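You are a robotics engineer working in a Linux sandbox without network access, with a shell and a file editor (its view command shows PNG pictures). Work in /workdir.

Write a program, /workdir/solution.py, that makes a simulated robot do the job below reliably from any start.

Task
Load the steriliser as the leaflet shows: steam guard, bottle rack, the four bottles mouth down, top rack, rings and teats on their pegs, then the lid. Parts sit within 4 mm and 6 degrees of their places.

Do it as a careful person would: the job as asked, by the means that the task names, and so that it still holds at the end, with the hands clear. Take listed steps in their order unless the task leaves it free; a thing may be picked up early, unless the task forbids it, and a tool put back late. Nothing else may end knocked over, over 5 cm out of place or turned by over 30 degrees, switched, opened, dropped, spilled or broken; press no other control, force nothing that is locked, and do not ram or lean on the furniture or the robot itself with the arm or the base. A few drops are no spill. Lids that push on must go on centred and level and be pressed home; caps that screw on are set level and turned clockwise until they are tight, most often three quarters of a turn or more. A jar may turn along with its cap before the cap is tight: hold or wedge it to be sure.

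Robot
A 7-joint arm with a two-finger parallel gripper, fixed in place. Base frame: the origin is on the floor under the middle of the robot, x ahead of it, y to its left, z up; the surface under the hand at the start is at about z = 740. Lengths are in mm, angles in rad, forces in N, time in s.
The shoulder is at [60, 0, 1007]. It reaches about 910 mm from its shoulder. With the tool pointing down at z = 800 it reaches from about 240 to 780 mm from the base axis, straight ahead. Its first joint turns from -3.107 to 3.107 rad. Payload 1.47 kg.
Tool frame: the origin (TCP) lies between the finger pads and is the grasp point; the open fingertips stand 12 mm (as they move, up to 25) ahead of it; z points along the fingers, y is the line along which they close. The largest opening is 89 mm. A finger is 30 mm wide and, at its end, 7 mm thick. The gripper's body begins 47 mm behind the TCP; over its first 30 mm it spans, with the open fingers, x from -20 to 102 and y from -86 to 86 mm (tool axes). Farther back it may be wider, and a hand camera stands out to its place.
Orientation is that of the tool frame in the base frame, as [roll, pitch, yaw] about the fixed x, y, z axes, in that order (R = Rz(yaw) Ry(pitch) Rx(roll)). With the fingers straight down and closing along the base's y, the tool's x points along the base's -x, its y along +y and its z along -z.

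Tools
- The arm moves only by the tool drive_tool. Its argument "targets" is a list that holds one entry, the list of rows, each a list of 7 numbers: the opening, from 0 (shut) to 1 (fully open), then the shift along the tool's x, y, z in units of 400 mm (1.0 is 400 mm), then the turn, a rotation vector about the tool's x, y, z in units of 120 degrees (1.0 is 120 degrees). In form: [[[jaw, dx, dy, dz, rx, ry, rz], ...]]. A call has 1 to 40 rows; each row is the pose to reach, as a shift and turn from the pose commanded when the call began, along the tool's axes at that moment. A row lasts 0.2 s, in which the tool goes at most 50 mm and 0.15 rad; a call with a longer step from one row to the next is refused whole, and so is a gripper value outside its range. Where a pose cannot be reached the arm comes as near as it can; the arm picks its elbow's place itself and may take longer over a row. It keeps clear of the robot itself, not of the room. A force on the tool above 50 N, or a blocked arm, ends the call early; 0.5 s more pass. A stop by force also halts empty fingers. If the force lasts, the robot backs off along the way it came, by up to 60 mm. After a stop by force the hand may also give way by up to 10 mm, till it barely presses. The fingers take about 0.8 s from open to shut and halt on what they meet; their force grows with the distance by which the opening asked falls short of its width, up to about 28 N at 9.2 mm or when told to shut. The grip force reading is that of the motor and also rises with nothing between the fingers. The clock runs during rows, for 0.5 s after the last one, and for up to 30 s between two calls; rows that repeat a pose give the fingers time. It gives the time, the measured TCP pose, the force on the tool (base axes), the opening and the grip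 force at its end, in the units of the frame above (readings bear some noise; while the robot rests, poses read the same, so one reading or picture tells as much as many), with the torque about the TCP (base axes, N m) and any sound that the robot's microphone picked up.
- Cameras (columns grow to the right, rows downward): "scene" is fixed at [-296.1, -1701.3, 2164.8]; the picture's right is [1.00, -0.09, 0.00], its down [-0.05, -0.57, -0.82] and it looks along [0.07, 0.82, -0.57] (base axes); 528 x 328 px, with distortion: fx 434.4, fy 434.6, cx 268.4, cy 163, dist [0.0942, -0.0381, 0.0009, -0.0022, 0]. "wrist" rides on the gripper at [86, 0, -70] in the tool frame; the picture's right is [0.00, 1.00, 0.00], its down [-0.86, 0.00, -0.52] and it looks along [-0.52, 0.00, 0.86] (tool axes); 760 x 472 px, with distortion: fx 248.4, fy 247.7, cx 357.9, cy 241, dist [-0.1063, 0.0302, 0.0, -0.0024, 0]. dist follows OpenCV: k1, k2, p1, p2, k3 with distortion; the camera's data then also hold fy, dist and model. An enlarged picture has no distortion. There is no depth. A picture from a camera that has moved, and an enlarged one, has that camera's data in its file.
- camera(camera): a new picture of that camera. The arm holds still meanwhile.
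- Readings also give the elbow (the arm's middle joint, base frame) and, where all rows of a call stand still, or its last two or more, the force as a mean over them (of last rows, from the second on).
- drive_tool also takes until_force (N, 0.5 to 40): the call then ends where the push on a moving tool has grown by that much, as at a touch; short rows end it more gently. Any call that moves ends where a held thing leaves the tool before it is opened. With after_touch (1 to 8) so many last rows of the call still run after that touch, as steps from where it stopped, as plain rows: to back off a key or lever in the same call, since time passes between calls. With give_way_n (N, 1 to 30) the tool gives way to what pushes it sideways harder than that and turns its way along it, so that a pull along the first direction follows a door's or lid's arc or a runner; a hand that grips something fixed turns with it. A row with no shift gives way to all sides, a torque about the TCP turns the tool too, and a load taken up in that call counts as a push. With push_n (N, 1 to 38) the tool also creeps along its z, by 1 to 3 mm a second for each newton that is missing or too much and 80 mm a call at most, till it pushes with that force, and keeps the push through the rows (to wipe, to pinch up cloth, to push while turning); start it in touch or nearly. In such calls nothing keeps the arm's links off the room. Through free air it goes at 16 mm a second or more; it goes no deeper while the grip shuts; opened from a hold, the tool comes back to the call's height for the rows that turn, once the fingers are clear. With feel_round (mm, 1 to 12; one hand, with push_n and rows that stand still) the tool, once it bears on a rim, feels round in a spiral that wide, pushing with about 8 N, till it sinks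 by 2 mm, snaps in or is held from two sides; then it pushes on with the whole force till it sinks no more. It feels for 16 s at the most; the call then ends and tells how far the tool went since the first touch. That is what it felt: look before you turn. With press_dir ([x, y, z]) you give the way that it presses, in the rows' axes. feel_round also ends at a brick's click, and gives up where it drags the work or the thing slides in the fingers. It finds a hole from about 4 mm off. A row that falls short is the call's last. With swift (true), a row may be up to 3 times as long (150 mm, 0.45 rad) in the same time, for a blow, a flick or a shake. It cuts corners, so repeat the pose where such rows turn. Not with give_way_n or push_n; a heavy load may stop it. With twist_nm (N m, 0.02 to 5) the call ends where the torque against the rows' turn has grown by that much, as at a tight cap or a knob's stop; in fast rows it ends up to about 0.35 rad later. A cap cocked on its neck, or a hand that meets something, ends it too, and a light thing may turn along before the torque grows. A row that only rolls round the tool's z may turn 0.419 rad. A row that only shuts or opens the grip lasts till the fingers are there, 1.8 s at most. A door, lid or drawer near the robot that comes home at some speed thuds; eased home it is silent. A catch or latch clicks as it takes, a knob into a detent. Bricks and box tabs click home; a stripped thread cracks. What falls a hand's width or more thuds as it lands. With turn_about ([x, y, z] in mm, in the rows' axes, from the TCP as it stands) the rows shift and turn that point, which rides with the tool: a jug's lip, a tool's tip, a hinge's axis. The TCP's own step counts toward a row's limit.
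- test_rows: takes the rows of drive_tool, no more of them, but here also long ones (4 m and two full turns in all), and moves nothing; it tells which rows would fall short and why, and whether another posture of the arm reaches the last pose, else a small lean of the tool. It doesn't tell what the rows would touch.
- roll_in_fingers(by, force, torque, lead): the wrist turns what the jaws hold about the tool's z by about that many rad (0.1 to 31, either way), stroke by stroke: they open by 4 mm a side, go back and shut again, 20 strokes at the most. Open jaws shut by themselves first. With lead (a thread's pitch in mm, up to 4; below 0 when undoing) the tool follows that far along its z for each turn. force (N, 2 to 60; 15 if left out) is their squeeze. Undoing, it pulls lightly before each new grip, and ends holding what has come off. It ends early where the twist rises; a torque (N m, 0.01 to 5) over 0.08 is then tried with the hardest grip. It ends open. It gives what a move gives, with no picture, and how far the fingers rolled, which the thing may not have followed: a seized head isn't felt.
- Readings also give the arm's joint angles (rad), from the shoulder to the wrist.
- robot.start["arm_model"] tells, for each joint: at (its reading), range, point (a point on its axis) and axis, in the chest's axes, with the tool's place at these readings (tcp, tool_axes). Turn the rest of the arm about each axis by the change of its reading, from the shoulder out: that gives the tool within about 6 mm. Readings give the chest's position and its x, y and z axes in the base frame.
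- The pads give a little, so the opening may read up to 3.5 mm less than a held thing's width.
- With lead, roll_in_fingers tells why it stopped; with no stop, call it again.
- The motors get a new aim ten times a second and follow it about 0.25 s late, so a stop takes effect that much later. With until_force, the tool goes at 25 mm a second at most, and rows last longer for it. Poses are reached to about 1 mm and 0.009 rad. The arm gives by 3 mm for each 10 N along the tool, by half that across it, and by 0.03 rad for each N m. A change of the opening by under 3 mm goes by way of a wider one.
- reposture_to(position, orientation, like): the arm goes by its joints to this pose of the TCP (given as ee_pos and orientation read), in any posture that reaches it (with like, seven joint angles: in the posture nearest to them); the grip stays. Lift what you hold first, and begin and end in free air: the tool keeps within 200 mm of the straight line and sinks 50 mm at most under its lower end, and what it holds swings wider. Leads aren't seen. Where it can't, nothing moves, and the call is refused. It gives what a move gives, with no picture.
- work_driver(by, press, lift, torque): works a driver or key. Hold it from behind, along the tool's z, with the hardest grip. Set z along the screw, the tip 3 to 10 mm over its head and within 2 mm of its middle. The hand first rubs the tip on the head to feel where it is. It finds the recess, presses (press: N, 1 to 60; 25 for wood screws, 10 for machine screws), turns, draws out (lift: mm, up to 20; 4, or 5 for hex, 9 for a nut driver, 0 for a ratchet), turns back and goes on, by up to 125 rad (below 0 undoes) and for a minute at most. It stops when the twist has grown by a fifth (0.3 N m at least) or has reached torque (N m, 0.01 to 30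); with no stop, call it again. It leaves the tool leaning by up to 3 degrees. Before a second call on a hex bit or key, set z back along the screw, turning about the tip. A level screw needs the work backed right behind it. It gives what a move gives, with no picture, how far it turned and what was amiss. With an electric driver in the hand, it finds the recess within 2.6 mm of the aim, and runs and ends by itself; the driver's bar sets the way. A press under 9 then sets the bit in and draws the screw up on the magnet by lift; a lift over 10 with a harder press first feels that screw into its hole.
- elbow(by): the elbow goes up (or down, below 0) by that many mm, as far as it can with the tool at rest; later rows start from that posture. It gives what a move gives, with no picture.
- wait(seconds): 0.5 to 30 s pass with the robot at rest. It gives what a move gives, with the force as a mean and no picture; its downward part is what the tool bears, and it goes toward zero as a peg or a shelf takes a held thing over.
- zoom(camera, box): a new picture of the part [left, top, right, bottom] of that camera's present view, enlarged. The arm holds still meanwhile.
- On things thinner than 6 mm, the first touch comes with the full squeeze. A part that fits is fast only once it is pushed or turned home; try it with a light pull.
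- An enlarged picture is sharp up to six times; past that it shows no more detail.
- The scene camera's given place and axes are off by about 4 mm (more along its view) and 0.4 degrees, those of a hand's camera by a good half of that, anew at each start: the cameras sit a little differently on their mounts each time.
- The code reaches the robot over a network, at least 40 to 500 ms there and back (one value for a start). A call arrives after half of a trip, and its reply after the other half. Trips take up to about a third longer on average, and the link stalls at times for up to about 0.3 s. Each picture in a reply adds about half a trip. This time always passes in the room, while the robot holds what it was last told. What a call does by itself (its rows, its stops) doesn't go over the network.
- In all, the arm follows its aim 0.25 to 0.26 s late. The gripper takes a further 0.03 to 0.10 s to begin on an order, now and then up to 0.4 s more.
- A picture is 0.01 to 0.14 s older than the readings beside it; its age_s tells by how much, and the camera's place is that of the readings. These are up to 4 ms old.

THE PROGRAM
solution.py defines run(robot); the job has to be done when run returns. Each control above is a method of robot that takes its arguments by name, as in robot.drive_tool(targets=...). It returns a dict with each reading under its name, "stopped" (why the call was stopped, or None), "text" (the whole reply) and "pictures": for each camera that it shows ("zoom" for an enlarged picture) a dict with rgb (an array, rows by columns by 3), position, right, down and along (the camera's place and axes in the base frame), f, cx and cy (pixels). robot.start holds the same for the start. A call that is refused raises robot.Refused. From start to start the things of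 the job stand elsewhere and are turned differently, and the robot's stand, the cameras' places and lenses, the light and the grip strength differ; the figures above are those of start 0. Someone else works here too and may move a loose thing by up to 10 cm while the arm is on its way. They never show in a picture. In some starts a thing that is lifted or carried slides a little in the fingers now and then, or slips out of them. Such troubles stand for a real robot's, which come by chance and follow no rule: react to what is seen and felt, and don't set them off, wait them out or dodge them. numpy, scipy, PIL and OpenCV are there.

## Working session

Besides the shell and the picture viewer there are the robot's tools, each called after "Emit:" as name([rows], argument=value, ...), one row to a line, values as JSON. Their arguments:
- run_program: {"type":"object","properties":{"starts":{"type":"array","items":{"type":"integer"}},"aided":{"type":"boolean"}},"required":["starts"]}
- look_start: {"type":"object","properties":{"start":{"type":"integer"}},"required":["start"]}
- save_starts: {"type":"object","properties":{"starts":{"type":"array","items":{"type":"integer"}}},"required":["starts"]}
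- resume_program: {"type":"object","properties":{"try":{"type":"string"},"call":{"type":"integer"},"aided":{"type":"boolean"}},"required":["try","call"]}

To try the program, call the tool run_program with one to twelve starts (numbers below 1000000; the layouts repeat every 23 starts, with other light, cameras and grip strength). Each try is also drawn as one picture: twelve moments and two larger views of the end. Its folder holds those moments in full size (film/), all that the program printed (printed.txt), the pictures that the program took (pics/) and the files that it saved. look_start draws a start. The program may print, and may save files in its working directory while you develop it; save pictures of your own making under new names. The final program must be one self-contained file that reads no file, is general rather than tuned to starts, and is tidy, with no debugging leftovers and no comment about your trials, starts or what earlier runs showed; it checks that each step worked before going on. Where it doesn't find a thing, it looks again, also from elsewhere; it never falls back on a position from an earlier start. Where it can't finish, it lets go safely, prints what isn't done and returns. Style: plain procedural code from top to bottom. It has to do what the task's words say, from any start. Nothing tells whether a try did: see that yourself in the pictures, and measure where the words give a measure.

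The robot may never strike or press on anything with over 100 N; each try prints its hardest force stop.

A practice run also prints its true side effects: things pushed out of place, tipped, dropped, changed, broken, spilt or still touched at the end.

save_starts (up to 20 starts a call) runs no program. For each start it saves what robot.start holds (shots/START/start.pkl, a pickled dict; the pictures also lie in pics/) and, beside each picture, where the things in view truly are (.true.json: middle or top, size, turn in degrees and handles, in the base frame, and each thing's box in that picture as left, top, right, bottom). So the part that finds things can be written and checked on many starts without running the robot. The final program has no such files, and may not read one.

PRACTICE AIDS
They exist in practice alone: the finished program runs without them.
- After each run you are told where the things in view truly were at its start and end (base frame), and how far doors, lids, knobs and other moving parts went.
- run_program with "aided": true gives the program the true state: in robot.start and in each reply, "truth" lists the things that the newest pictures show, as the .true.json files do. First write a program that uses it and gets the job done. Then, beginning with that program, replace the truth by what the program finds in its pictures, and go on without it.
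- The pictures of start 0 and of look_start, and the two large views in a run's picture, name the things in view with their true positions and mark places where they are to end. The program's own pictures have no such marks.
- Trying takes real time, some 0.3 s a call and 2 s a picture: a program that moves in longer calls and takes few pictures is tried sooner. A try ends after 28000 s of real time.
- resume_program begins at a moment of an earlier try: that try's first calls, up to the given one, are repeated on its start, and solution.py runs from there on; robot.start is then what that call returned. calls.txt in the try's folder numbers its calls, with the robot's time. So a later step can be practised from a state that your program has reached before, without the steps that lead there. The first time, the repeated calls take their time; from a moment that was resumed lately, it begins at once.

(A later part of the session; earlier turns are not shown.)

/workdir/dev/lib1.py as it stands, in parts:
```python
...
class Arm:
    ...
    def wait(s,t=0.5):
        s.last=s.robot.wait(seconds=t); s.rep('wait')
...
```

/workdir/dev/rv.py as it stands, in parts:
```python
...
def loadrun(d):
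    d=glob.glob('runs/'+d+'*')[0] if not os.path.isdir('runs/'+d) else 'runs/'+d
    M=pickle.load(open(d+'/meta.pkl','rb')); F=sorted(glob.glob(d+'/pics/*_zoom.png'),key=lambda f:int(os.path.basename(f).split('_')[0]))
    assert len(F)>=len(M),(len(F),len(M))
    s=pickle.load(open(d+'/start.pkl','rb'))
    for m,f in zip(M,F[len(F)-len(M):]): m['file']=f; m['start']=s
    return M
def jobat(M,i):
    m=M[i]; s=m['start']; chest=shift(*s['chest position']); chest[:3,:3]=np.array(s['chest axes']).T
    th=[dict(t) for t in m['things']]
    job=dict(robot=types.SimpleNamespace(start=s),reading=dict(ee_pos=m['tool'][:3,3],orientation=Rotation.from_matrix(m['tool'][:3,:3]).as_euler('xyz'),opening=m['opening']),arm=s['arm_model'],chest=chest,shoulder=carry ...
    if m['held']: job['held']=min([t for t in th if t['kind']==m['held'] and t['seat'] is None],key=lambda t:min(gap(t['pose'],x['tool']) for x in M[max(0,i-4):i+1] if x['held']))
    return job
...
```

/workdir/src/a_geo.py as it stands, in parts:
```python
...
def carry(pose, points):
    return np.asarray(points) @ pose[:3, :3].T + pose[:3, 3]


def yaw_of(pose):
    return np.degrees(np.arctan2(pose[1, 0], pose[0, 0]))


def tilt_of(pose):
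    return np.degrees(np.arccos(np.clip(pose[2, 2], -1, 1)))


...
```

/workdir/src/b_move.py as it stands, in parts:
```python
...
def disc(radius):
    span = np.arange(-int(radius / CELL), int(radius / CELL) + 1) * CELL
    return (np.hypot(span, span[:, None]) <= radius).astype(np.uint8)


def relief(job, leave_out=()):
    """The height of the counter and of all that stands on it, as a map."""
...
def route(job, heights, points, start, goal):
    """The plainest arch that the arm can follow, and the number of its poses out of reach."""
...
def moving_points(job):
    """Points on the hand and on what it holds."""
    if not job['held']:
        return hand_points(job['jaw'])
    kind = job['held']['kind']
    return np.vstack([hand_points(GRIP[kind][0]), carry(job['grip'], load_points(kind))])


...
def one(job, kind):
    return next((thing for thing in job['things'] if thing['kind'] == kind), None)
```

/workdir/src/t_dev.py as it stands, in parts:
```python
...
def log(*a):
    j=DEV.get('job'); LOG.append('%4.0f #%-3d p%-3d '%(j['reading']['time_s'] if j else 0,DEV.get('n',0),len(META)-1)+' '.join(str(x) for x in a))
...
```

Emit:
run_program(starts=[8,9,10,11,12,13], aided=true)

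```text
start 8: the program ran to its end; ended at 1039 s after 802 calls; force stops 0; side effects: none; picture: runs/011_start8/film.png
truly, at the start (base frame, mm): steriliser base middle [605.0, 126.0, 769.0], turned -12.0 degrees; steam guard middle [680.0, 358.0, 753.0], turned 85.0 degrees; bottle rack middle [470.0, 356.0, 817.0], turned -91.0 degrees; top rack middle [472.0, 532.0, 761.0], turned -91.0 degrees; steriliser lid middle [657.0, 517.0, 848.0], turned -91.0 degrees; washed bottle middle [390.0, 100.0, 796.0], turned -58.0 degrees; washed ring middle [570.0, -54.0, 754.0], turned -86.0 degrees; washed teat middle [445.0, 180.0, 758.0], turned -68.0 degrees; washed bottle middle [617.0, -169.0, 800.0], turned 152.0 degrees; washed ring middle [474.0, -143.0, 754.0], turned 103.0 degrees; washed bottle middle [385.0, -288.0, 796.0], turned -107.0 degrees; washed ring middle [749.0, -139.0, 750.0], turned -38.0 degrees; washed teat middle [697.0, -240.0, 758.0], turned -119.0 degrees; washed bottle middle [741.0, -398.0, 796.0], turned 67.0 degrees; washed ring middle [390.0, -141.0, 750.0], turned -47.0 degrees; washed teat middle [408.0, 30.0, 758.0], turned -177.0 degrees
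truly, at the end (base frame, mm): steriliser base middle [605.0, 126.0, 769.0], turned -12.0 degrees; bottle rack middle [604.0, 126.0, 863.0], turned -102.0 degrees; top rack middle [604.0, 126.0, 929.0], turned 168.0 degrees; steriliser lid middle [661.0, 515.0, 848.0], turned -88.0 degrees; washed bottle middle [636.0, 75.0, 851.0], turned -89.0 degrees; washed bottle middle [652.0, 159.0, 851.0], turned -175.0 degrees; washed ring middle [640.0, 71.0, 926.0], turned 146.0 degrees; washed ring middle [659.0, 163.0, 926.0], turned -49.0 degrees; washed teat middle [659.0, 114.0, 934.0], turned -99.0 degrees; washed bottle middle [554.0, 93.0, 851.0], turned 142.0 degrees; yellow baby t-shirt middle [462.0, -628.0, 771.0]; folded yellow baby t-shirt middle [670.0, -605.0, 770.0], turned -89.0 degrees; folded yellow baby t-shirt middle [678.0, -602.0, 750.0], turned -91.0 degrees
Not done: lid

start 9: the program ran to its end; ended at 388 s after 245 calls; force stops 0; side effects: none; picture: runs/011_start9/film.png
truly, at the start (base frame, mm): steriliser base middle [428.0, 74.0, 769.0], turned 76.0 degrees; steam guard middle [627.0, 28.0, 749.0], turned 113.0 degrees; bottle rack middle [408.0, 292.0, 817.0], turned -90.0 degrees; top rack middle [409.0, 468.0, 761.0], turned -90.0 degrees; steriliser lid middle [590.0, 344.0, 848.0], turned -95.0 degrees; washed bottle middle [523.0, -269.0, 800.0], turned -140.0 degrees; washed ring middle [336.0, -215.0, 750.0], turned -18.0 degrees; washed teat middle [508.0, -184.0, 762.0], turned 49.0 degrees; washed bottle middle [696.0, -422.0, 796.0], turned 152.0 degrees; washed ring middle [676.0, -65.0, 750.0], turned 13.0 degrees; washed bottle middle [417.0, -87.0, 800.0], turned 132.0 degrees; washed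 ring middle [419.0, -280.0, 754.0], turned -150.0 degrees; washed teat middle [325.0, -116.0, 758.0], turned 72.0 degrees; washed bottle middle [706.0, -238.0, 796.0], turned -117.0 degrees; washed ring middle [441.0, -167.0, 754.0], turned 169.0 degrees; rack tray middle [505.0, 380.0, 746.0], turned -90.0 degrees
truly, at the end (base frame, mm): steriliser base middle [428.0, 74.0, 769.0], turned 76.0 degrees; bottle rack middle [408.0, 292.0, 817.0], turned -90.0 degrees; top rack middle [409.0, 468.0, 761.0], turned -90.0 degrees; steriliser lid middle [590.0, 344.0, 848.0], turned -95.0 degrees; washed bottle middle [523.0, -269.0, 800.0], turned -140.0 degrees; washed ring middle [336.0, -215.0, 750.0], turned -18.0 degrees; washed bottle middle [696.0, -422.0, 796.0], turned 152.0 degrees; washed ring middle [676.0, -65.0, 750.0], turned 13.0 degrees; washed teat middle [476.0, -469.0, 758.0], turned 2.0 degrees; washed bottle middle [417.0, -87.0, 800.0], turned 132.0 degrees; washed ring middle [419.0, -280.0, 754.0], turned -150.0 degrees; washed teat middle [325.0, -116.0, 758.0], turned 72.0 degrees; washed bottle middle [706.0, -238.0, 796.0], turned -117.0 degrees; washed ring middle [441.0, -167.0, 754.0], turned 169.0 degrees; washed teat middle [328.0, -352.0, 758.0], turned -20.0 degrees; yellow baby t-shirt middle [412.0, -678.0, 771.0]
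Not done: rack

start 10: the program ran to its end; ended at 524 s after 343 calls; force stops 0; side effects: none; picture: runs/011_start10/film.png
truly, at the start (base frame, mm): steriliser base middle [435.0, 380.0, 769.0], turned -51.0 degrees; steam guard middle [594.0, 440.0, 749.0], turned -42.0 degrees; bottle rack middle [204.0, 472.0, 817.0], turned -42.0 degrees; top rack middle [73.0, 590.0, 761.0], turned -42.0 degrees; steriliser lid middle [207.0, 719.0, 848.0], turned -42.0 degrees; washed bottle middle [589.0, 302.0, 800.0], turned -45.0 degrees; washed ring middle [268.0, 289.0, 750.0], turned -160.0 degrees; washed teat middle [465.0, 205.0, 762.0], turned -145.0 degrees; washed bottle middle [720.0, 272.0, 796.0], turned 32.0 degrees; washed ring middle [643.0, 143.0, 754.0], turned -18.0 degrees; washed teat middle [445.0, 128.0, 758.0], turned 142.0 degrees; washed bottle middle [536.0, 240.0, 800.0], turned -85.0 degrees; washed ring middle [527.0, 145.0, 754.0], turned -139.0 degrees; washed teat middle [759.0, 168.0, 762.0], turned -47.0 degrees; washed bottle middle [644.0, 25.0, 800.0], turned 67.0 degrees; washed ring middle [733.0, 93.0, 754.0], turned 103.0 degrees
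truly, at the end (base frame, mm): steriliser base middle [435.0, 380.0, 769.0], turned -51.0 degrees; bottle rack middle [435.0, 382.0, 863.0], turned -51.0 degrees; top rack middle [73.0, 590.0, 761.0], turned -42.0 degrees; steriliser lid middle [207.0, 719.0, 848.0], turned -42.0 degrees; washed bottle middle [555.0, 298.0, 800.0], turned -39.0 degrees; washed ring middle [268.0, 289.0, 750.0], turned -160.0 degrees; washed bottle middle [427.0, 324.0, 851.0], turned 95.0 degrees; washed ring middle [623.0, 144.0, 754.0], turned -13.0 degrees; washed teat middle [427.0, 112.0, 758.0], turned 140.0 degrees; washed bottle middle [441.0, 440.0, 851.0], turned -59.0 degrees; washed ring middle [506.0, 136.0, 754.0], turned -134.0 degrees; washed teat middle [735.0, 179.0, 762.0], turned -42.0 degrees; washed bottle middle [377.0, 388.0, 851.0], turned 93.0 degrees; washed ring middle [716.0, 103.0, 754.0], turned 108.0 degrees; washed teat middle [705.0, -17.0, 758.0], turned 96.0 degrees; yellow baby t-shirt middle [877.0, -224.0, 771.0]
Not done: bottle

start 11: the program ran to its end; ended at 784 s after 617 calls; force stops 0; side effects: none; picture: runs/011_start11/film.png
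truly, at the start (base frame, mm): steriliser base middle [483.0, 84.0, 769.0], turned -89.0 degrees; steam guard middle [522.0, 334.0, 753.0], turned -125.0 degrees; bottle rack middle [373.0, 308.0, 817.0], turned -88.0 degrees; top rack middle [367.0, 484.0, 761.0], turned -88.0 degrees; steriliser lid middle [552.0, 477.0, 848.0], turned -88.0 degrees; washed bottle middle [633.0, -14.0, 796.0], turned 127.0 degrees; washed ring middle [274.0, -230.0, 750.0], turned -82.0 degrees; washed teat middle [323.0, 150.0, 758.0], turned -71.0 degrees; washed bottle middle [410.0, -185.0, 800.0], turned 123.0 degrees; washed ring middle [653.0, -201.0, 750.0], turned -20.0 degrees; washed teat middle [329.0, 25.0, 758.0], turned 64.0 degrees; washed bottle middle [371.0, -329.0, 800.0], turned -169.0 degrees; washed ring middle [461.0, -445.0, 750.0], turned 178.0 degrees; washed teat middle [273.0, -164.0, 758.0], turned 29.0 degrees; washed bottle middle [290.0, -327.0, 796.0], turned -154.0 degrees; washed ring middle [719.0, -294.0, 750.0], turned 150.0 degrees
truly, at the end (base frame, mm): steriliser base middle [483.0, 84.0, 769.0], turned -89.0 degrees; bottle rack middle [484.0, 84.0, 863.0], turned -89.0 degrees; top rack middle [381.0, 459.0, 761.0], turned -88.0 degrees; steriliser lid middle [552.0, 477.0, 848.0], turned -88.0 degrees; washed bottle middle [525.0, 128.0, 851.0], turned 170.0 degrees; washed ring middle [274.0, -230.0, 750.0], turned -82.0 degrees; washed bottle middle [443.0, 125.0, 851.0], turned 142.0 degrees; washed ring middle [653.0, -201.0, 750.0], turned -20.0 degrees; washed bottle middle [444.0, 42.0, 851.0], turned -78.0 degrees; washed ring middle [461.0, -445.0, 750.0], turned 178.0 degrees; washed bottle middle [528.0, 42.0,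 851.0], turned -105.0 degrees; washed ring middle [719.0, -294.0, 750.0], turned 150.0 degrees; washed teat middle [644.0, -96.0, 758.0], turned -148.0 degrees; yellow baby t-shirt middle [363.0, -678.0, 771.0]; folded yellow baby t-shirt middle [570.0, -655.0, 770.0], turned -89.0 degrees; folded yellow baby t-shirt middle [578.0, -652.0, 750.0], turned -91.0 degrees
Not done: top rack

start 12: the program ran to its end; ended at 394 s after 272 calls; force stops 0; side effects: none; picture: runs/011_start12/film.png
truly, at the start (base frame, mm): steriliser base middle [683.0, 77.0, 769.0], turned -85.0 degrees; steam guard middle [635.0, 306.0, 753.0], turned -147.0 degrees; bottle rack middle [468.0, 287.0, 817.0], turned -90.0 degrees; top rack middle [468.0, 463.0, 761.0], turned -90.0 degrees; steriliser lid middle [653.0, 450.0, 848.0], turned -90.0 degrees; washed bottle middle [431.0, 15.0, 796.0], turned -170.0 degrees; washed ring middle [382.0, -216.0, 750.0], turned -18.0 degrees; washed teat middle [544.0, -428.0, 758.0], turned 72.0 degrees; washed bottle middle [514.0, -109.0, 800.0], turned 25.0 degrees; washed ring middle [502.0, 135.0, 750.0], turned -108.0 degrees; washed teat middle [369.0, -72.0, 758.0], turned -154.0 degrees; washed bottle middle [631.0, -440.0, 796.0], turned 160.0 degrees; washed ring middle [708.0, -74.0, 750.0], turned 23.0 degrees; washed teat middle [444.0, -201.0, 762.0], turned 32.0 degrees; washed bottle middle [792.0, -335.0, 796.0], turned 180.0 degrees; washed ring middle [722.0, -194.0, 750.0], turned 132.0 degrees
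truly, at the end (base frame, mm): steriliser base middle [683.0, 77.0, 769.0], turned -85.0 degrees; steam guard middle [684.0, 78.0, 777.0], turned -58.0 degrees; bottle rack middle [468.0, 287.0, 817.0], turned -90.0 degrees; top rack middle [468.0, 463.0, 761.0], turned -90.0 degrees; steriliser lid middle [653.0, 450.0, 848.0], turned -90.0 degrees; washed bottle middle [431.0, 15.0, 796.0], turned -170.0 degrees; washed ring middle [382.0, -216.0, 750.0], turned -18.0 degrees; washed teat middle [544.0, -428.0, 758.0], turned 72.0 degrees; washed bottle middle [514.0, -109.0, 800.0], turned 25.0 degrees; washed ring middle [502.0, 135.0, 750.0], turned -108.0 degrees; washed teat middle [369.0, -72.0, 758.0], turned -154.0 degrees; washed bottle middle [631.0, -440.0, 796.0], turned 160.0 degrees; washed ring middle [708.0, -74.0, 750.0], turned 23.0 degrees; washed teat middle [444.0, -201.0, 762.0], turned 32.0 degrees; washed bottle middle [792.0, -335.0, 796.0], turned 180.0 degrees; washed ring middle [722.0, -194.0, 750.0], turned 132.0 degrees
Not done: rack

start 13: the program ran to its end; ended at 935 s after 697 calls; force stops 0; side effects: none; picture: runs/011_start13/film.png
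truly, at the start (base frame, mm): steriliser base middle [385.0, 489.0, 769.0], turned -55.0 degrees; steam guard middle [275.0, 627.0, 753.0], turned 26.0 degrees; bottle rack middle [128.0, 534.0, 817.0], turned -45.0 degrees; top rack middle [4.0, 658.0, 761.0], turned -45.0 degrees; steriliser lid middle [144.0, 780.0, 848.0], turned -45.0 degrees; washed bottle middle [598.0, 117.0, 800.0], turned -112.0 degrees; washed ring middle [432.0, 265.0, 754.0], turned 41.0 degrees; washed bottle middle [761.0, 366.0, 796.0], turned 140.0 degrees; washed ring middle [225.0, 364.0, 750.0], turned -179.0 degrees; washed teat middle [320.0, 193.0, 758.0], turned -138.0 degrees; washed bottle middle [537.0, 203.0, 800.0], turned -93.0 degrees; washed ring middle [270.0, 290.0, 750.0], turned 142.0 degrees; washed teat middle [506.0, 122.0, 762.0], turned 93.0 degrees; washed bottle middle [824.0, 172.0, 796.0], turned 150.0 degrees; washed ring middle [572.0, 435.0, 750.0], turned -99.0 degrees; washed teat middle [570.0, 286.0, 762.0], turned 79.0 degrees
truly, at the end (base frame, mm): steriliser base middle [385.0, 489.0, 769.0], turned -55.0 degrees; bottle rack middle [386.0, 491.0, 863.0], turned -55.0 degrees; top rack middle [3.0, 662.0, 761.0], turned -44.0 degrees; steriliser lid middle [144.0, 780.0, 848.0], turned -45.0 degrees; washed bottle middle [397.0, 550.0, 851.0], turned -65.0 degrees; washed ring middle [432.0, 265.0, 754.0], turned 41.0 degrees; washed teat middle [652.0, 361.0, 758.0], turned 164.0 degrees; washed bottle middle [445.0, 482.0, 851.0], turned -130.0 degrees; washed ring middle [225.0, 364.0, 750.0], turned -179.0 degrees; washed teat middle [320.0, 193.0, 758.0], turned -138.0 degrees; washed bottle middle [327.0, 500.0, 851.0], turned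 -94.0 degrees; washed ring middle [270.0, 290.0, 750.0], turned 142.0 degrees; washed teat middle [506.0, 122.0, 762.0], turned 93.0 degrees; washed bottle middle [376.0, 432.0, 851.0], turned -140.0 degrees; washed ring middle [572.0, 435.0, 750.0], turned -99.0 degrees; yellow baby t-shirt middle [807.0, -153.0, 771.0]
Not done: top rack
```

```bash
cd /workdir; export OMP_NUM_THREADS=1; cat > dev/brief.sh <<'EOF'
#!/bin/bash
# show the lines around troubles
for d in "$@"; do echo "== $d"; grep -v " review \|let_go\|> lower" runs/$d/log.txt | grep -B${B:-2} "False\|STOP\|TEXT\|Traceback\|> take_stock" | grep -v "^--\|< take_stock\|calibrate" | tail -n +2 | cut -c1-${W:-135} | head -${N:-14}; done
EOF
chmod +x dev/brief.sh; dev/brief.sh 011_start{8,9,10,11,12,13}; python dev/events.py 011_start{8,9,10,11,12,13} | cut -c1-130
```

```text
== 011_start8
 255 #186 p37  > take bottle[ 741.1 -399.4  740. ]
 264 #189 p38    fit bottle still_there q0.91 d [ 0.5  1.  -1.5] [0. 0. 0.] true[-0.6  0.4  1.5] tilt 0
 264 #190 p38  TEXT drive_tool f reach, approached as far as the arm can: row 1 (row 1: joint 1 at its end (1 is at the shoulder); shor
 759 #613 p109 > put lid[657.2 516.7 768.9]
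 766 #616 p110   fit top rack find_stack q0.31 d [ 0.4 -0.3  0.1] [-0.  -0.  -0.2] true[-0.4  0.7  0.1] tilt 0
 766 #616 p110 < put False F [-0.5, 0.0, -3.0] op 30.9
 775 #619 p110 < lower 0.7274942977676346 F [0.0, 0.8, -1.6] op 30.9
 775 #619 p110 < put_back None F [0.0, 0.8, -1.6] op 30.9
 777 #621 p110 > take_stock 
 792 #634 p114 TEXT drive_tool  out of reach, approached as far as the arm can: row 3 (row 3: the arm would meet the robot's body; shor
 835 #664 p122 > put lid[657.2 516.9 769.8]
 841 #667 p123   fit top rack find_stack q0.36 d [-3.2 -0.8  0.1] [-0.   0.  -0.7] true[ 0.1  0.6 -0.3] tilt 0
 841 #667 p123 < put False F [0.7, -0.1, -2.5] op 30.8
 849 #670 p123 < lower 4.758900872401 F [0.4, -0.8, -1.9] op 30.8
== 011_start9
 140 #79  p20    fit rack still_there q0.81 d [ 0.1 -0.7 -0.3] [0. 0. 0.] true[  -1.2 -175.9    1.5] tilt 0
 150 #88  p21    fit rack still_there q0.73 d [-0.1 -0.2 -0. ] [0.  0.  0.1] true[  -1.1 -175.7    1.6] tilt 0
 156 #92  p21  < take False F [0.1, -0.2, 0.5] op 20.8
 156 #92  p21  > take_stock 
 206 #123 p31    fit rack still_there q0.79 d [ 0.2 -0.5 -0.3] [0.  0.  0.1] true[  -1.2 -175.7    1.6] tilt 0
 212 #127 p32    fit rack still_there q0.73 d [ 0.  -0.1 -0. ] [0.  0.  0.1] true[  -1.3 -175.6    1.6] tilt 0
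 222 #136 p32  < take False F [0.0, 0.3, 0.8] op 20.8
 222 #136 p32  > take_stock 
 273 #166 p42    fit rack still_there q0.80 d [-0.  -0.7 -0.3] [ 0.  -0.   0.1] true[  -1.2 -175.8    1.6] tilt 0
 281 #172 p43    fit rack still_there q0.73 d [-0.1 -0.2 -0. ] [0. 0. 0.] true[  -1.1 -175.5    1.6] tilt 0
 287 #176 p43  < take False F [-0.2, -0.9, 0.6] op 21.1
 287 #176 p43  > take_stock 
 335 #207 p53    fit rack still_there q0.81 d [-0.  -0.3 -0.3] [-0.  -0.   0.2] true[  -1.1 -175.9    1.5] tilt 0
 342 #213 p54    fit rack still_there q0.73 d [-0.1 -0.4  0. ] [ 0.  -0.  -0.1] true[  -1.  -175.6    1.5] tilt 0
== 011_start10
 347 #234 p43    fit bottle check_seat q0.81 d [-0.9  0.5 -1.3] [ 0.2 -0.2  0. ] true[0.2 1.1 1.8] tilt 0
 347 #234 p43  < check_seat True F [0.2, -0.1, 0.8] op 88.9
 348 #235 p43  > take_stock 
 393 #262 p52  > take_stock 
 439 #289 p61  > take_stock 
 482 #316 p70  > take_stock 
== 011_start11
 413 #333 p63  < lower 21.692429842677257 F [0.4, 0.0, -1.7] op 21.8
 415 #336 p64    fit top rack put q0.92 d [-0.1 -0.1 -0. ] [0.  0.1 0. ] true[0.3 0.6 0.1] tilt 1
 415 #336 p64  < put False F [-0.5, 0.4, -1.6] op 21.8
 424 #339 p64  < lower 0.20667156966806033 F [0.6, -0.3, 1.1] op 21.8
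 424 #339 p64  < put_back None F [0.6, -0.3, 1.1] op 21.8
 427 #341 p64  > take_stock 
 540 #435 p88    fit top rack put q0.70 d [-1.1  2.2  2.9] [ 1.7  3.3 -1.1] true[ 1.8 -1.   6.6] tilt 1
 540 #435 p88    fit top rack put q0.39 d [-2.3  0.1  1.3] [-0.4  0.4 -0.5] true[ 2.3  0.2 13.3] tilt 1
 540 #435 p88  < put False F [-0.6, 0.8, -0.9] op 22.0
 549 #438 p88  < lower 0.48142426414722195 F [0.0, 0.5, -2.2] op 22.0
 549 #438 p88  < put_back None F [0.0, 0.5, -2.2] op 22.0
 552 #440 p88  > take_stock 
 593 #468 p97  > take top rack[366.8 485.7 744. ]
 601 #471 p98    fit top rack still_there q0.98 d [ 0.1 -1.5 -0.1] [ 0.  0. -0.] true[0.  0.8 0.1] tilt 0
== 011_start12
 160 #104 p23    fit rack still_there q0.80 d [-0.  -0.7 -0.7] [0. 0. 0.] true[   0.2 -176.1    1.9] tilt 0
 168 #113 p24    fit rack still_there q0.72 d [ 0.1 -0.  -0.1] [ 0.  0. -0.] true[   0.1 -176.1    2. ] tilt 0
 178 #122 p24  < take False F [-0.4, -0.1, -0.8] op 20.7
 178 #122 p24  > take_stock 
 224 #152 p34    fit rack still_there q0.80 d [-0.4 -0.9 -0.6] [0. 0. 0.] true[   0.2 -176.     1.9] tilt 0
 231 #158 p35    fit rack still_there q0.72 d [-0.2 -0.2 -0.1] [-0.  0.  0.] true[   0.3 -175.8    1.9] tilt 0
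 239 #165 p35  < take False F [-0.2, -0.4, 0.4] op 20.8
 239 #165 p35  > take_stock 
 287 #195 p45    fit rack still_there q0.80 d [ 0.3 -0.2 -0.8] [ 0.  -0.  -0.1] true[   0.2 -176.1    2. ] tilt 0
 292 #199 p46    fit rack still_there q0.73 d [-0.2 -0.   0.1] [0. 0. 0.] true[   0.3 -176.1    2. ] tilt 0
 298 #204 p46  < take False F [-0.3, -0.5, -0.1] op 20.6
 298 #204 p46  > take_stock 
 344 #235 p56    fit rack still_there q0.82 d [-0.  -0.4 -0.7] [ 0. -0. -0.] true[   0.2 -176.3    1.9] tilt 0
 349 #240 p57    fit rack still_there q0.73 d [-0.2 -0.4 -0.1] [ 0.  -0.   0.1] true[   0.5 -175.9    2. ] tilt 0
== 011_start13
 457 #342 p64    fit top rack put q0.39 d [ 0.  -0.1  1.5] [ 4.3 -0.  -0.1] true[-1.1  1.3  8.1] tilt 1
 457 #342 p64    fit top rack put q0.33 d [ 0.8 -0.9  0.6] [-0.2  0.1 -0.2] true[-1.1  1.1 14. ] tilt 1
 457 #342 p64  < put False F [0.0, 0.5, -1.2] op 22.1
 467 #345 p64  < lower 3.5686830793201807 F [-0.3, -0.2, 0.4] op 22.1
 467 #345 p64  < put_back None F [-0.3, -0.2, 0.4] op 22.1
 470 #347 p64  > take_stock 
 601 #452 p88    fit top rack put q0.37 d [-1.2  0.  -0.1] [ 0.9  1.6 -0.3] true[ 0.3  0.1 10.4] tilt 1
 601 #452 p88    fit top rack put q0.39 d [-1.5 -0.7  2.5] [-1.3  0.9  0.2] true[ 0.2  0.3 12.8] tilt 1
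 601 #452 p88  < put False F [0.2, -0.5, -1.9] op 22.0
 610 #455 p88  < lower 0.066824801859525 F [-0.7, 0.7, 0.7] op 22.0
 610 #455 p88  < put_back None F [-0.7, 0.7, 0.7] op 22.0
 613 #457 p88  > take_stock 
 739 #556 p112   fit top rack put q0.43 d [-1.7  0.1 -0.1] [-0.2  1.8 -0.8] true[ 1.1  0.6 10.2] tilt 1
 739 #556 p112   fit top rack put q0.38 d [-1.6 -1.   1.8] [-0.3  0.3 -0.3] true[ 1.2  1.3 13.3] tilt 1
011_start8
  p41 in hand bottle [0.9 0.7 3.1] tilt 2
  p42 in hand bottle [0.7 0.3 2.7] tilt 2
  p54 in hand top rack [-0.1  0.1 -6.7] tilt 1
  p98 in hand teat [1.8 0.5 4.1] tilt 1
  p99 in hand teat [ 1.7 -0.   4.2] tilt 1
  p104 in hand teat [1.2 0.6 2.3] tilt 1
  p105 in hand teat [1.1 0.8 2.2] tilt 0
  p111 new lid [657. 517. 848.] tilt 0 nearest None
  p123 in hand lid [-1.   0.2 -3.1] tilt 0
  p124 new lid [659. 516. 848.] tilt 0 nearest None
  p137 new lid [659. 516. 848.] tilt 0 nearest None
  p150 new lid [661. 515. 848.] tilt 0 nearest None
011_start9

011_start10
  p41 new teat [439. 190. 762.] tilt 0 nearest (array([465., 205., 762.]), 'p40')
  p41 in hand bottle [ 2.4 -0.4 -0.7] tilt 4
  p41 new ring [623. 144. 754.] tilt 0 nearest (array([643., 143., 754.]), 'p40')
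  p41 new teat [427. 112. 758.] tilt 0 nearest (array([445., 128., 758.]), 'p40')
  p41 new ring [506. 136. 754.] tilt 0 nearest (array([527., 145., 754.]), 'p40')
  p41 new teat [735. 179. 762.] tilt 0 nearest (array([759., 168., 762.]), 'p40')
  p41 new ring [716. 103. 754.] tilt 0 nearest (array([733.,  93., 754.]), 'p40')
  p42 in hand bottle [ 2.3 -0.7 -0.6] tilt 4
011_start11
  p65 new top rack [367. 484. 761.] tilt 0 nearest None
  p89 new top rack [367. 485. 761.] tilt 0 nearest None
  p99 new top rack [380. 458. 761.] tilt 0 nearest (array([367., 485., 761.]), 'p98')
  p123 new top rack [381. 459. 761.] tilt 0 nearest (array([367., 485., 761.]), 'p98')
011_start12
  p17 in hand guard [-0.2 -0.3 -2.6] tilt 1
  p18 in hand guard [-0.3  0.6 -2.4] tilt 0
  p21 in hand guard [-0.4  0.3 -4.7] tilt 0
011_start13
  p59 in hand top rack [-0.8 -0.  -7.1] tilt 1
  p60 in hand top rack [-0.7 -0.7 -7.7] tilt 1
  p65 new top rack [  4. 660. 761.] tilt 0 nearest None
  p89 new top rack [  2. 660. 761.] tilt 0 nearest None
  p113 new top rack [  2. 661. 761.] tilt 0 nearest None
  p126 in hand top rack [-0.1 -0.  -6. ] tilt 1
  p137 new top rack [  3. 662. 761.] tilt 0 nearest None
```

```bash
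cd /workdir && export OMP_NUM_THREADS=1; grep " p5[5-9] \| p6[0-4] " runs/011_start11/log.txt | grep -v "let_go\|> lower" | cut -c1-135 | tail -24 | head -14;  grep " p5[5-9] \| p60 " runs/011_start13/log.txt | grep -v "let_go\|> lower" | cut -c1-135; python dev/rv.py "011_start11:55,57,58:top rack" "011_start13:56,58,59:top rack" "011_start8:110:top rack" 011_start9:20:rack 011_start12:19:guard
```

```text
 374 #293 p55    fit top rack put q0.42 d [-2.2  0.5  0.8] [ 1.1 -0.4 -0.4] true[ 2.7 -0.2 13.5] tilt 1
 377 #296 p56    fit base find_stack q0.97 d [-0.  1.  1.] [ 0.   0.  -0.1] true[-0.2  0.4  3.8] tilt 0
 380 #299 p57    fit top rack put q0.91 d [-0.  0.  0.] [-0.  0. -0.] true[0.4 0.1 0. ] tilt 1
 380 #299 p57    fit top rack put q0.90 d [-0.  0.  5.] [-0.  0. -0.] true[0.5 0.1 0. ] tilt 1
 380 #299 p57    fit top rack put q0.70 d [-1.2  2.3  2.9] [ 1.8  3.4 -1.1] true[ 2.2 -1.1  7.2] tilt 1
 380 #299 p57    fit top rack put q0.44 d [-2.3  0.2  0.8] [ 1.2 -1.  -0.4] true[ 3.1 -0.3 14.2] tilt 1
 385 #304 p57  < lower 20.271418881255272 F [0.0, -0.6, 0.1] op 21.8
 387 #307 p58    fit top rack put q0.92 d [-0. -0. -0.] [0. 0. 0.] true[-0.1  0.8 -0.5] tilt 1
 391 #310 p59    fit base find_stack q0.97 d [-0.   0.   0.3] [0.  0.  0.1] true[-0.2  0.4  3.6] tilt 0
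 394 #313 p60    fit top rack put q0.93 d [-0.1 -0.   0. ] [-0.   0.1  0. ] true[ 0.6  0.8 -0.2] tilt 1
 398 #317 p60  < lower 22.06425203975698 F [0.2, -0.3, -0.4] op 21.8
 400 #320 p61    fit top rack put q0.94 d [ 0.2 -0.   0. ] [-0.   0.  -0.1] true[0.2 1.  0.1] tilt 1
 403 #323 p62    fit base find_stack q0.97 d [ 0.  -0.1 -0. ] [ 0.  0. -0.] true[-0.2  0.5  3.6] tilt 0
 406 #326 p63    fit top rack put q0.91 d [-0.2  0.1  0. ] [ 0.  -0.1  0.1] true[ 0.1  0.1 -0.2] tilt 1
 411 #299 p55    fit top rack put q0.87 d [-0.  0.  0.] [ 0.  -0.1 -0. ] true[-0.5 -0.2  0.2] tilt 1
 411 #299 p55    fit top rack put q0.85 d [-0.3  0.4  5. ] [ 0.  -0.5 -0. ] true[-0.2 -0.6  0.2] tilt 1
 411 #299 p55    fit top rack put q0.32 d [-1.5  0.6  0.6] [1.8 1.9 0.1] true[1.  0.1 9.6] tilt 1
 411 #299 p55    fit top rack put q0.35 d [-1.  -1.6 -0.9] [-0.3 -0.7  0.4] true[ 0.5  1.3 16.1] tilt 1
 415 #302 p56    fit base find_stack q1.00 d [-0.3  0.4  0.8] [ 0.   0.  -0.1] true[-0.5  0.4  4. ] tilt 0
 418 #305 p57    fit top rack put q0.94 d [-0.1 -0.   0. ] [-0. -0. -0.] true[-0.6  0.3 -0.2] tilt 1
 422 #309 p57  < lower 21.360604286369153 F [-0.8, -0.3, -0.6] op 22.1
 424 #312 p58    fit top rack put q0.89 d [-0.2  0.4 -0. ] [-0.  -0.5 -0. ] true[-0.1 -0.4  0.2] tilt 1
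 424 #312 p58    fit top rack put q0.89 d [-0.2  0.4  5. ] [-0.  -0.5 -0. ] true[-0.1 -0.3  0.2] tilt 1
 424 #312 p58    fit top rack put q0.46 d [-1.8  0.   0.4] [-0.8  2.1 -0.8] true[0.9 0.5 9.8] tilt 1
 424 #312 p58    fit top rack put q0.41 d [-1.8 -0.9  2.1] [-1.8  0.7 -0.4] true[ 0.9  1.  13.1] tilt 1
 428 #315 p59    fit base find_stack q1.00 d [-0.   0.   0.2] [0.  0.  0.1] true[-0.5  0.4  3.8] tilt 0
 431 #318 p60    fit top rack put q0.79 d [-0.  -0.1 -7.3] [ 0.  -0.3 -0.3] true[-0.1 -1.  -0.3] tilt 1
 431 #318 p60    fit top rack put q0.79 d [-0.  -0.1 -2.4] [ 0.  -0.3 -0.3] true[-0.1 -1.  -0.3] tilt 1
 431 #318 p60    fit top rack put q0.79 d [-0.  -0.1  2.6] [ 0.  -0.3 -0.3] true[-0.1 -1.  -0.3] tilt 1
 431 #318 p60    fit top rack put q0.56 d [-1.2  0.5  2.9] [ 0.2  2.3 -0.3] true[ 0.6 -0.9  4.5] tilt 1
 439 #325 p60  < lower 22.207698437623208 F [-0.9, -0.9, 0.2] op 22.1
```

View /workdir/view/a.png

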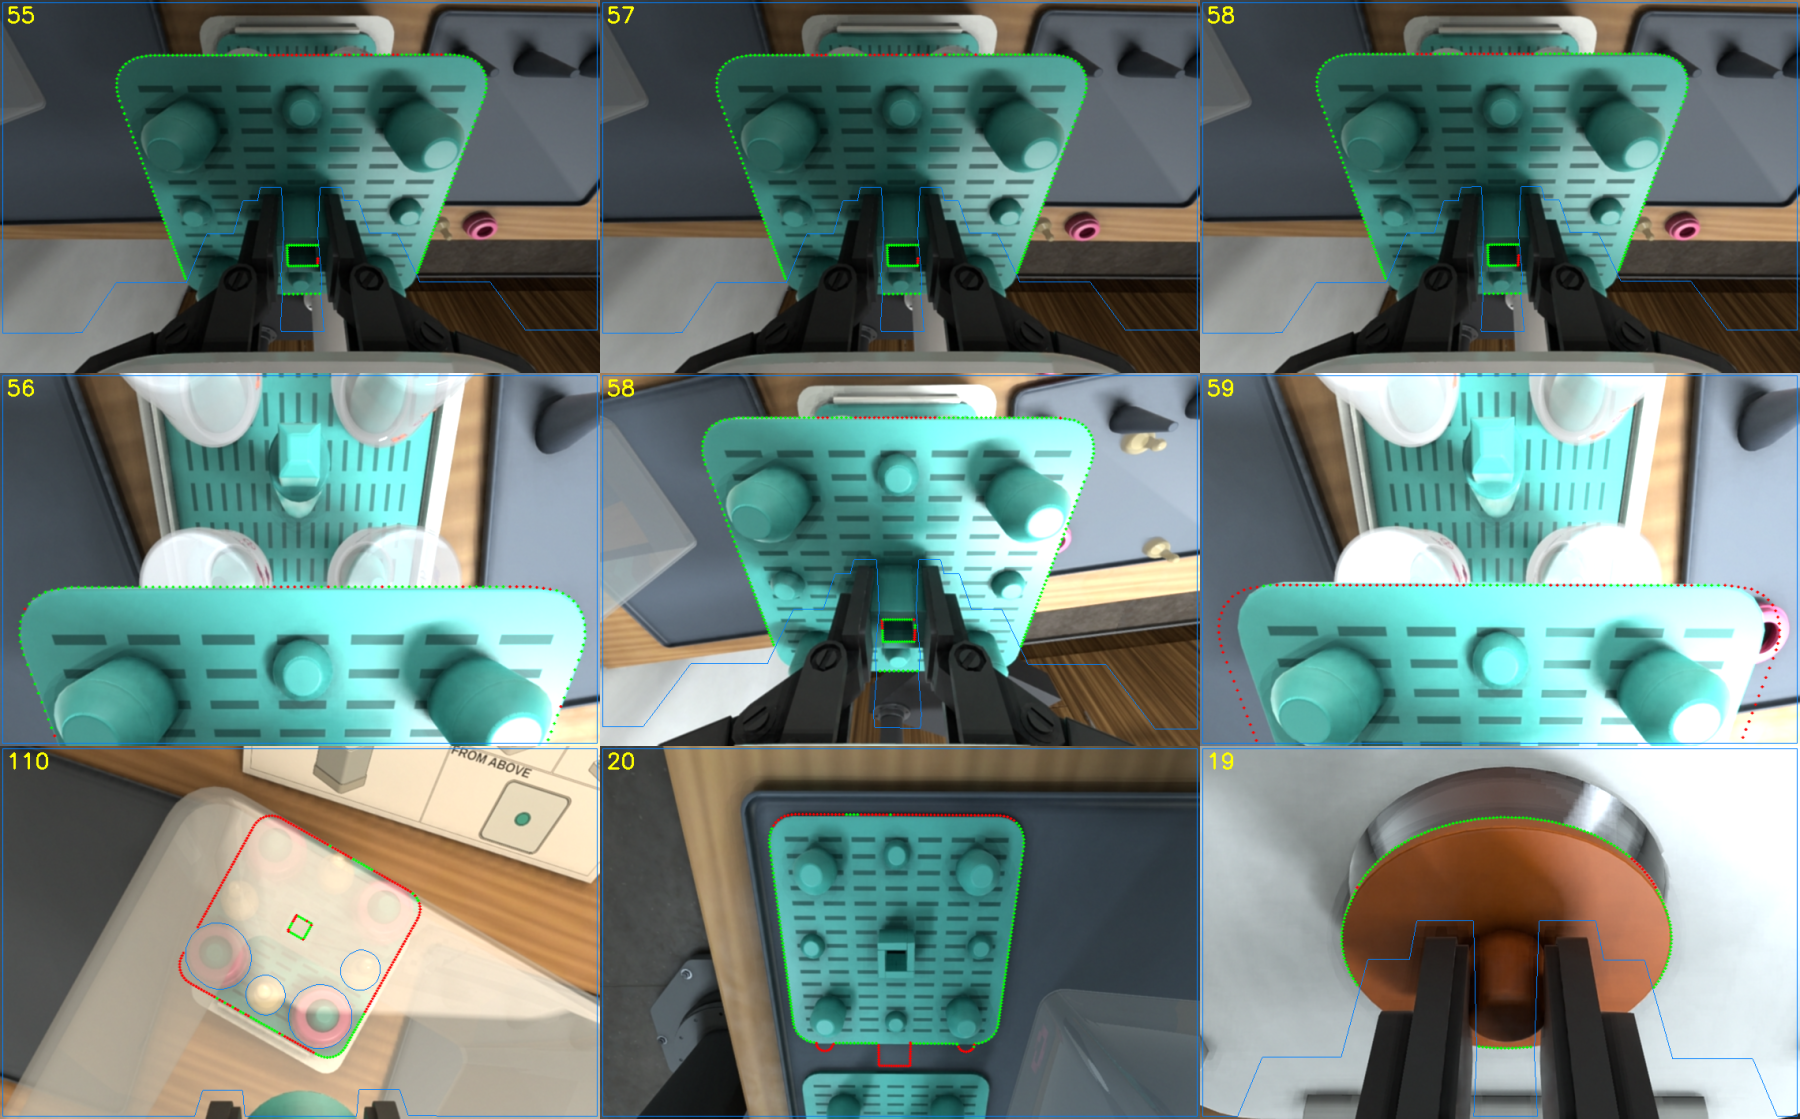

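```bash
cd /workdir && export OMP_NUM_THREADS=1; grep " p9[89] \| p100 " runs/011_start11/log.txt | cut -c1-135 | head -5; grep " p3[89] \| p4[01] " runs/011_start10/log.txt | cut -c1-135 | head -12; grep "p7[5-9]" runs/011_start10/log.txt | cut -c1-100 | tail -14; python - <<'EOF'
import sys; sys.path.insert(0,'dev')
from rv import *
M=loadrun('011_start10'); job=jobat(M,len(M)-1)
for t in job['things']: print(t['kind'],t['pose'][:3,3].round(),round(yaw_of(t['pose'])),end='; ')
for i in (38,39,40,41): print(i,M[i]['tool'][:3,3].round(),round(yaw_of(M[i]['tool'])),round(180-tilt_of(M[i]['tool'])),M[i]['opening'])
EOF
python dev/rv.py 011_start10:39,40,41,73 011_start11:98,99
```

```text
 601 #471 p98    fit top rack still_there q0.98 d [ 0.1 -1.5 -0.1] [ 0.  0. -0.] true[0.  0.8 0.1] tilt 0
 609 #479 p98  < take False F [0.3, -1.1, -0.3] op 51.7
 609 #479 p98  > take_stock 
 304 #203 p38    fit bottle still_there q0.91 d [ 0.6 -0.6  0.2] [0. 0. 0.] true[ 0.7  0.8 -0.2] tilt 0
 316 #212 p39    fit bottle still_there q0.89 d [-0.1 -0.3 -0.5] [0. 0. 0.] true[0.8 1.1 0.3] tilt 0
 322 #217 p40    fit bottle take q0.87 d [-0.1 -0.1  0.6] [ 0.   0.4 -0. ] true[0.4 0.2 0.2] tilt 0
 322 #217 p40    fit bottle take q0.89 d [0.1 0.1 5.3] [0.3 0.  0. ] true[0.6 0.3 0.6] tilt 0
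 322 #217 p40    fit bottle take q0.44 d [-4.7 -0.6 -0.2] [-0.   3.8  0. ] true[ 1.7  0.6 11.2] tilt 0
 322 #217 p40    fit bottle take q0.41 d [-5.2 -1.3  0. ] [-0.5  2.7  0. ] true[ 3.2  1.  15.9] tilt 0
 322 #217 p40  < take True F [-0.2, -0.3, -0.5] op 50.0
 322 #217 p40  > put bottle[719.4 272.2 764.3]
 328 #220 p41    fit base find_stack q1.00 d [-0.3 -0.5  0.2] [0.  0.  0.1] true[ 1.2 -0.3  3.9] tilt 0
 524 #343 p79    fit leaflet review q0.90 d [-1.3 -2.6  0. ] [ 0.  0. -0.] 
 524 #343 p79    fit rack tray review q0.90 d [0.2 0.1 0. ] [0. 0. 0.] 
 524 #343 p79    fit draining tray review q0.80 d [ 0.6 -0.   0. ] [ 0.   0.  -0.1] 
 524 #343 p79    fit lid review q0.77 d [-0.2 -0.2  0. ] [ 0.   0.  -0.1] 
 524 #343 p79    fit top rack review q0.99 d [ 0.  -0.6  0. ] [0.  0.  0.1] 
 524 #343 p79    fit ring review q0.86 d [-0.6  0.4  0. ] [0. 0. 0.] 
 524 #343 p79    fit ring review q0.91 d [0.1 0.1 0. ] [0. 0. 0.] 
 524 #343 p79    fit ring review q0.84 d [0.3 0.6 0. ] [0. 0. 0.] 
 524 #343 p79    fit ring review q0.89 d [0.5 0.2 0. ] [0. 0. 0.] 
 524 #343 p79    fit teat review q0.90 d [0.5 0.3 0. ] [0. 0. 0.] 
 524 #343 p79    fit teat review q0.86 d [-0.3 -0.1  0. ] [0. 0. 0.] 
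 524 #343 p79    fit teat review q0.84 d [1.1 0.1 0. ] [0. 0. 0.] 
 524 #343 p79    fit teat review q0.74 d [0.6 0.  0. ] [0. 0. 0.] 
 524 #343 p79  < take_stock None F [0.0, 0.4, 0.2] op 88.9
leaflet [649. 496. 740.] -43; rack tray [203. 605. 740.] 138; base [434. 382. 740.] 39; lid [205. 719. 744.] 48; rack [434. 383. 791.] 39; top rack [ 72. 590. 744.] 48; bottle [441. 442. 794.] 27; bottle [376. 389. 794.] 27; bottle [427. 325. 793.] 63; guard [434. 382. 768.] -3; ring [268. 289. 740.] 0; teat [705. -14. 740.] 0; draining tray [593. 163. 740.] -40; ring [715. 103. 744.] 0; ring [506. 136. 744.] 0; ring [622. 145. 744.] 0; teat [735. 180. 744.] 0; teat [439. 191. 744.] 0; teat [425. 112. 740.] 0; 38 [721. 271. 924.] 24 10 88.9
39 [719. 271. 850.] 24 10 80.2
40 [719. 272. 875.] 24 10 50.0
41 [426. 320. 996.] 87 10 50.0
```

View /workdir/view/a.png

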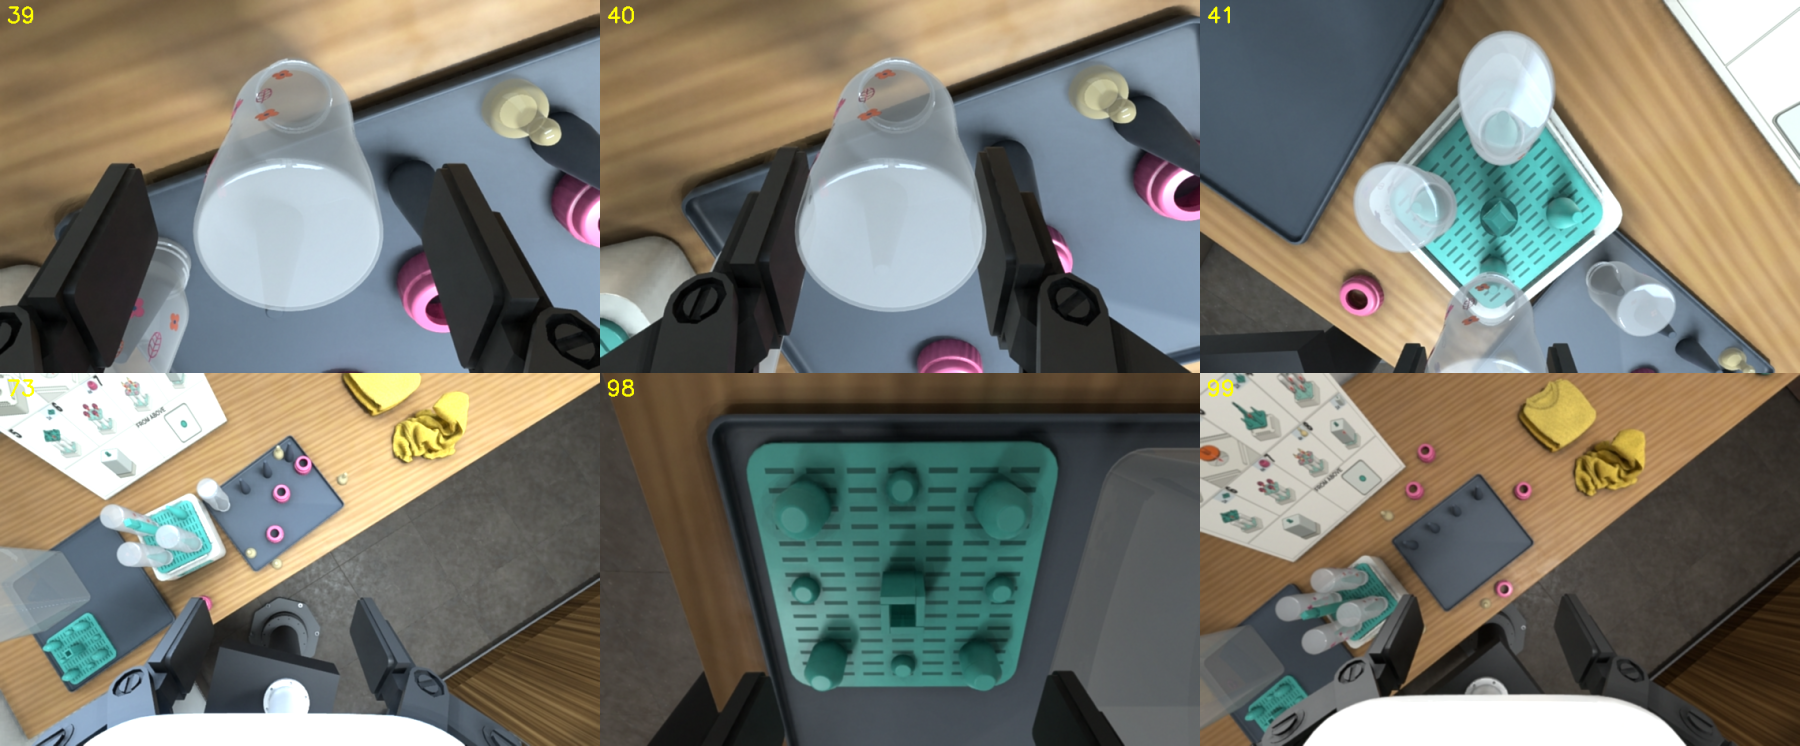

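```bash
cd /workdir && export OMP_NUM_THREADS=1; python - <<'EOF'
import sys; sys.path.insert(0,'dev')
from rv import *
M=loadrun('011_start10'); job=jobat(M,40)
for t in job['things']: print(t['kind'],t['pose'][:3,3].round(),round(yaw_of(t['pose'])),t is job['held'],end='; ')
print()
tr=one(job,'draining tray'); print([carry(tr['pose'],(x,80,64)).round() for x in (-118.5,-39.5,39.5,118.5)])
way,bad=route(job,cv2.dilate(relief(job),disc(20)),moving_points(job),M[40]['tool'],M[41]['tool'])
print(bad); print([ (p@job['grip'])[:3,3].round().tolist() for p in way[:14]])
print([t for t in M[40]['truth'] if 'tray' in t['name']])
EOF
sed -n 215,222p runs/011_start10/calls.txt
```

```text
leaflet [648. 493. 740.] -43 False; rack tray [202. 606. 740.] 138 False; draining tray [615. 164. 740.] -45 False; base [434. 381. 740.] 39 False; lid [205. 719. 744.] 48 False; rack [434. 382. 791.] 39 False; top rack [ 72. 590. 744.] 48 False; bottle [441. 441. 794.] 27 False; bottle [376. 388. 794.] 27 False; bottle [719. 272. 764.] 0 True; guard [434. 381. 768.] -3 False; ring [733.  94. 744.] 0 False; ring [527. 145. 744.] 0 False; ring [268. 289. 740.] 0 False; ring [643. 143. 744.] 0 False; teat [465. 207. 744.] 0 False; teat [758. 168. 744.] 0 False; teat [443. 129. 740.] 0 False; teat [707. -16. 740.] 0 False; 
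[array([587., 304., 804.]), array([643., 248., 804.]), array([700., 193., 804.]), array([756., 138., 804.])]
0
[[719.0, 272.0, 774.0], [705.0, 278.0, 776.0], [690.0, 284.0, 797.0], [675.0, 290.0, 812.0], [660.0, 295.0, 812.0], [645.0, 299.0, 826.0], [630.0, 304.0, 826.0], [615.0, 308.0, 826.0], [600.0, 311.0, 826.0], [585.0, 314.0, 826.0], [570.0, 317.0, 831.0], [555.0, 319.0, 837.0], [541.0, 321.0, 843.0], [526.0, 322.0, 849.0]]
[]
215 320.5 s drive_tool
216 321.8 s wait
217 322.1 s zoom
218 326.3 s drive_tool
219 327.6 s wait
220 327.8 s zoom
221 329.1 s drive_tool
222 330.4 s wait
```

```bash
cd /workdir && cat > solution.py <<'EOF'
import numpy as np
from scipy.spatial.transform import Rotation
def run(robot):
    s=robot.start; print(s['ee_pos'],s['wrist_force'])
    R=Rotation.from_euler('xyz',s['orientation']).as_matrix()
    r=robot.drive_tool(targets=[[[0]*7]*2],push_n=8,feel_round=3,press_dir=(-R[2]).tolist())
    print(r['time_s']-s['time_s'],r['ee_pos'],r['wrist_force'],r['stopped'],r['text'][-420:])
    r=robot.wait(seconds=0.5); print(r['ee_pos'],r['wrist_force'])
EOF
```

```text
(no output)
```

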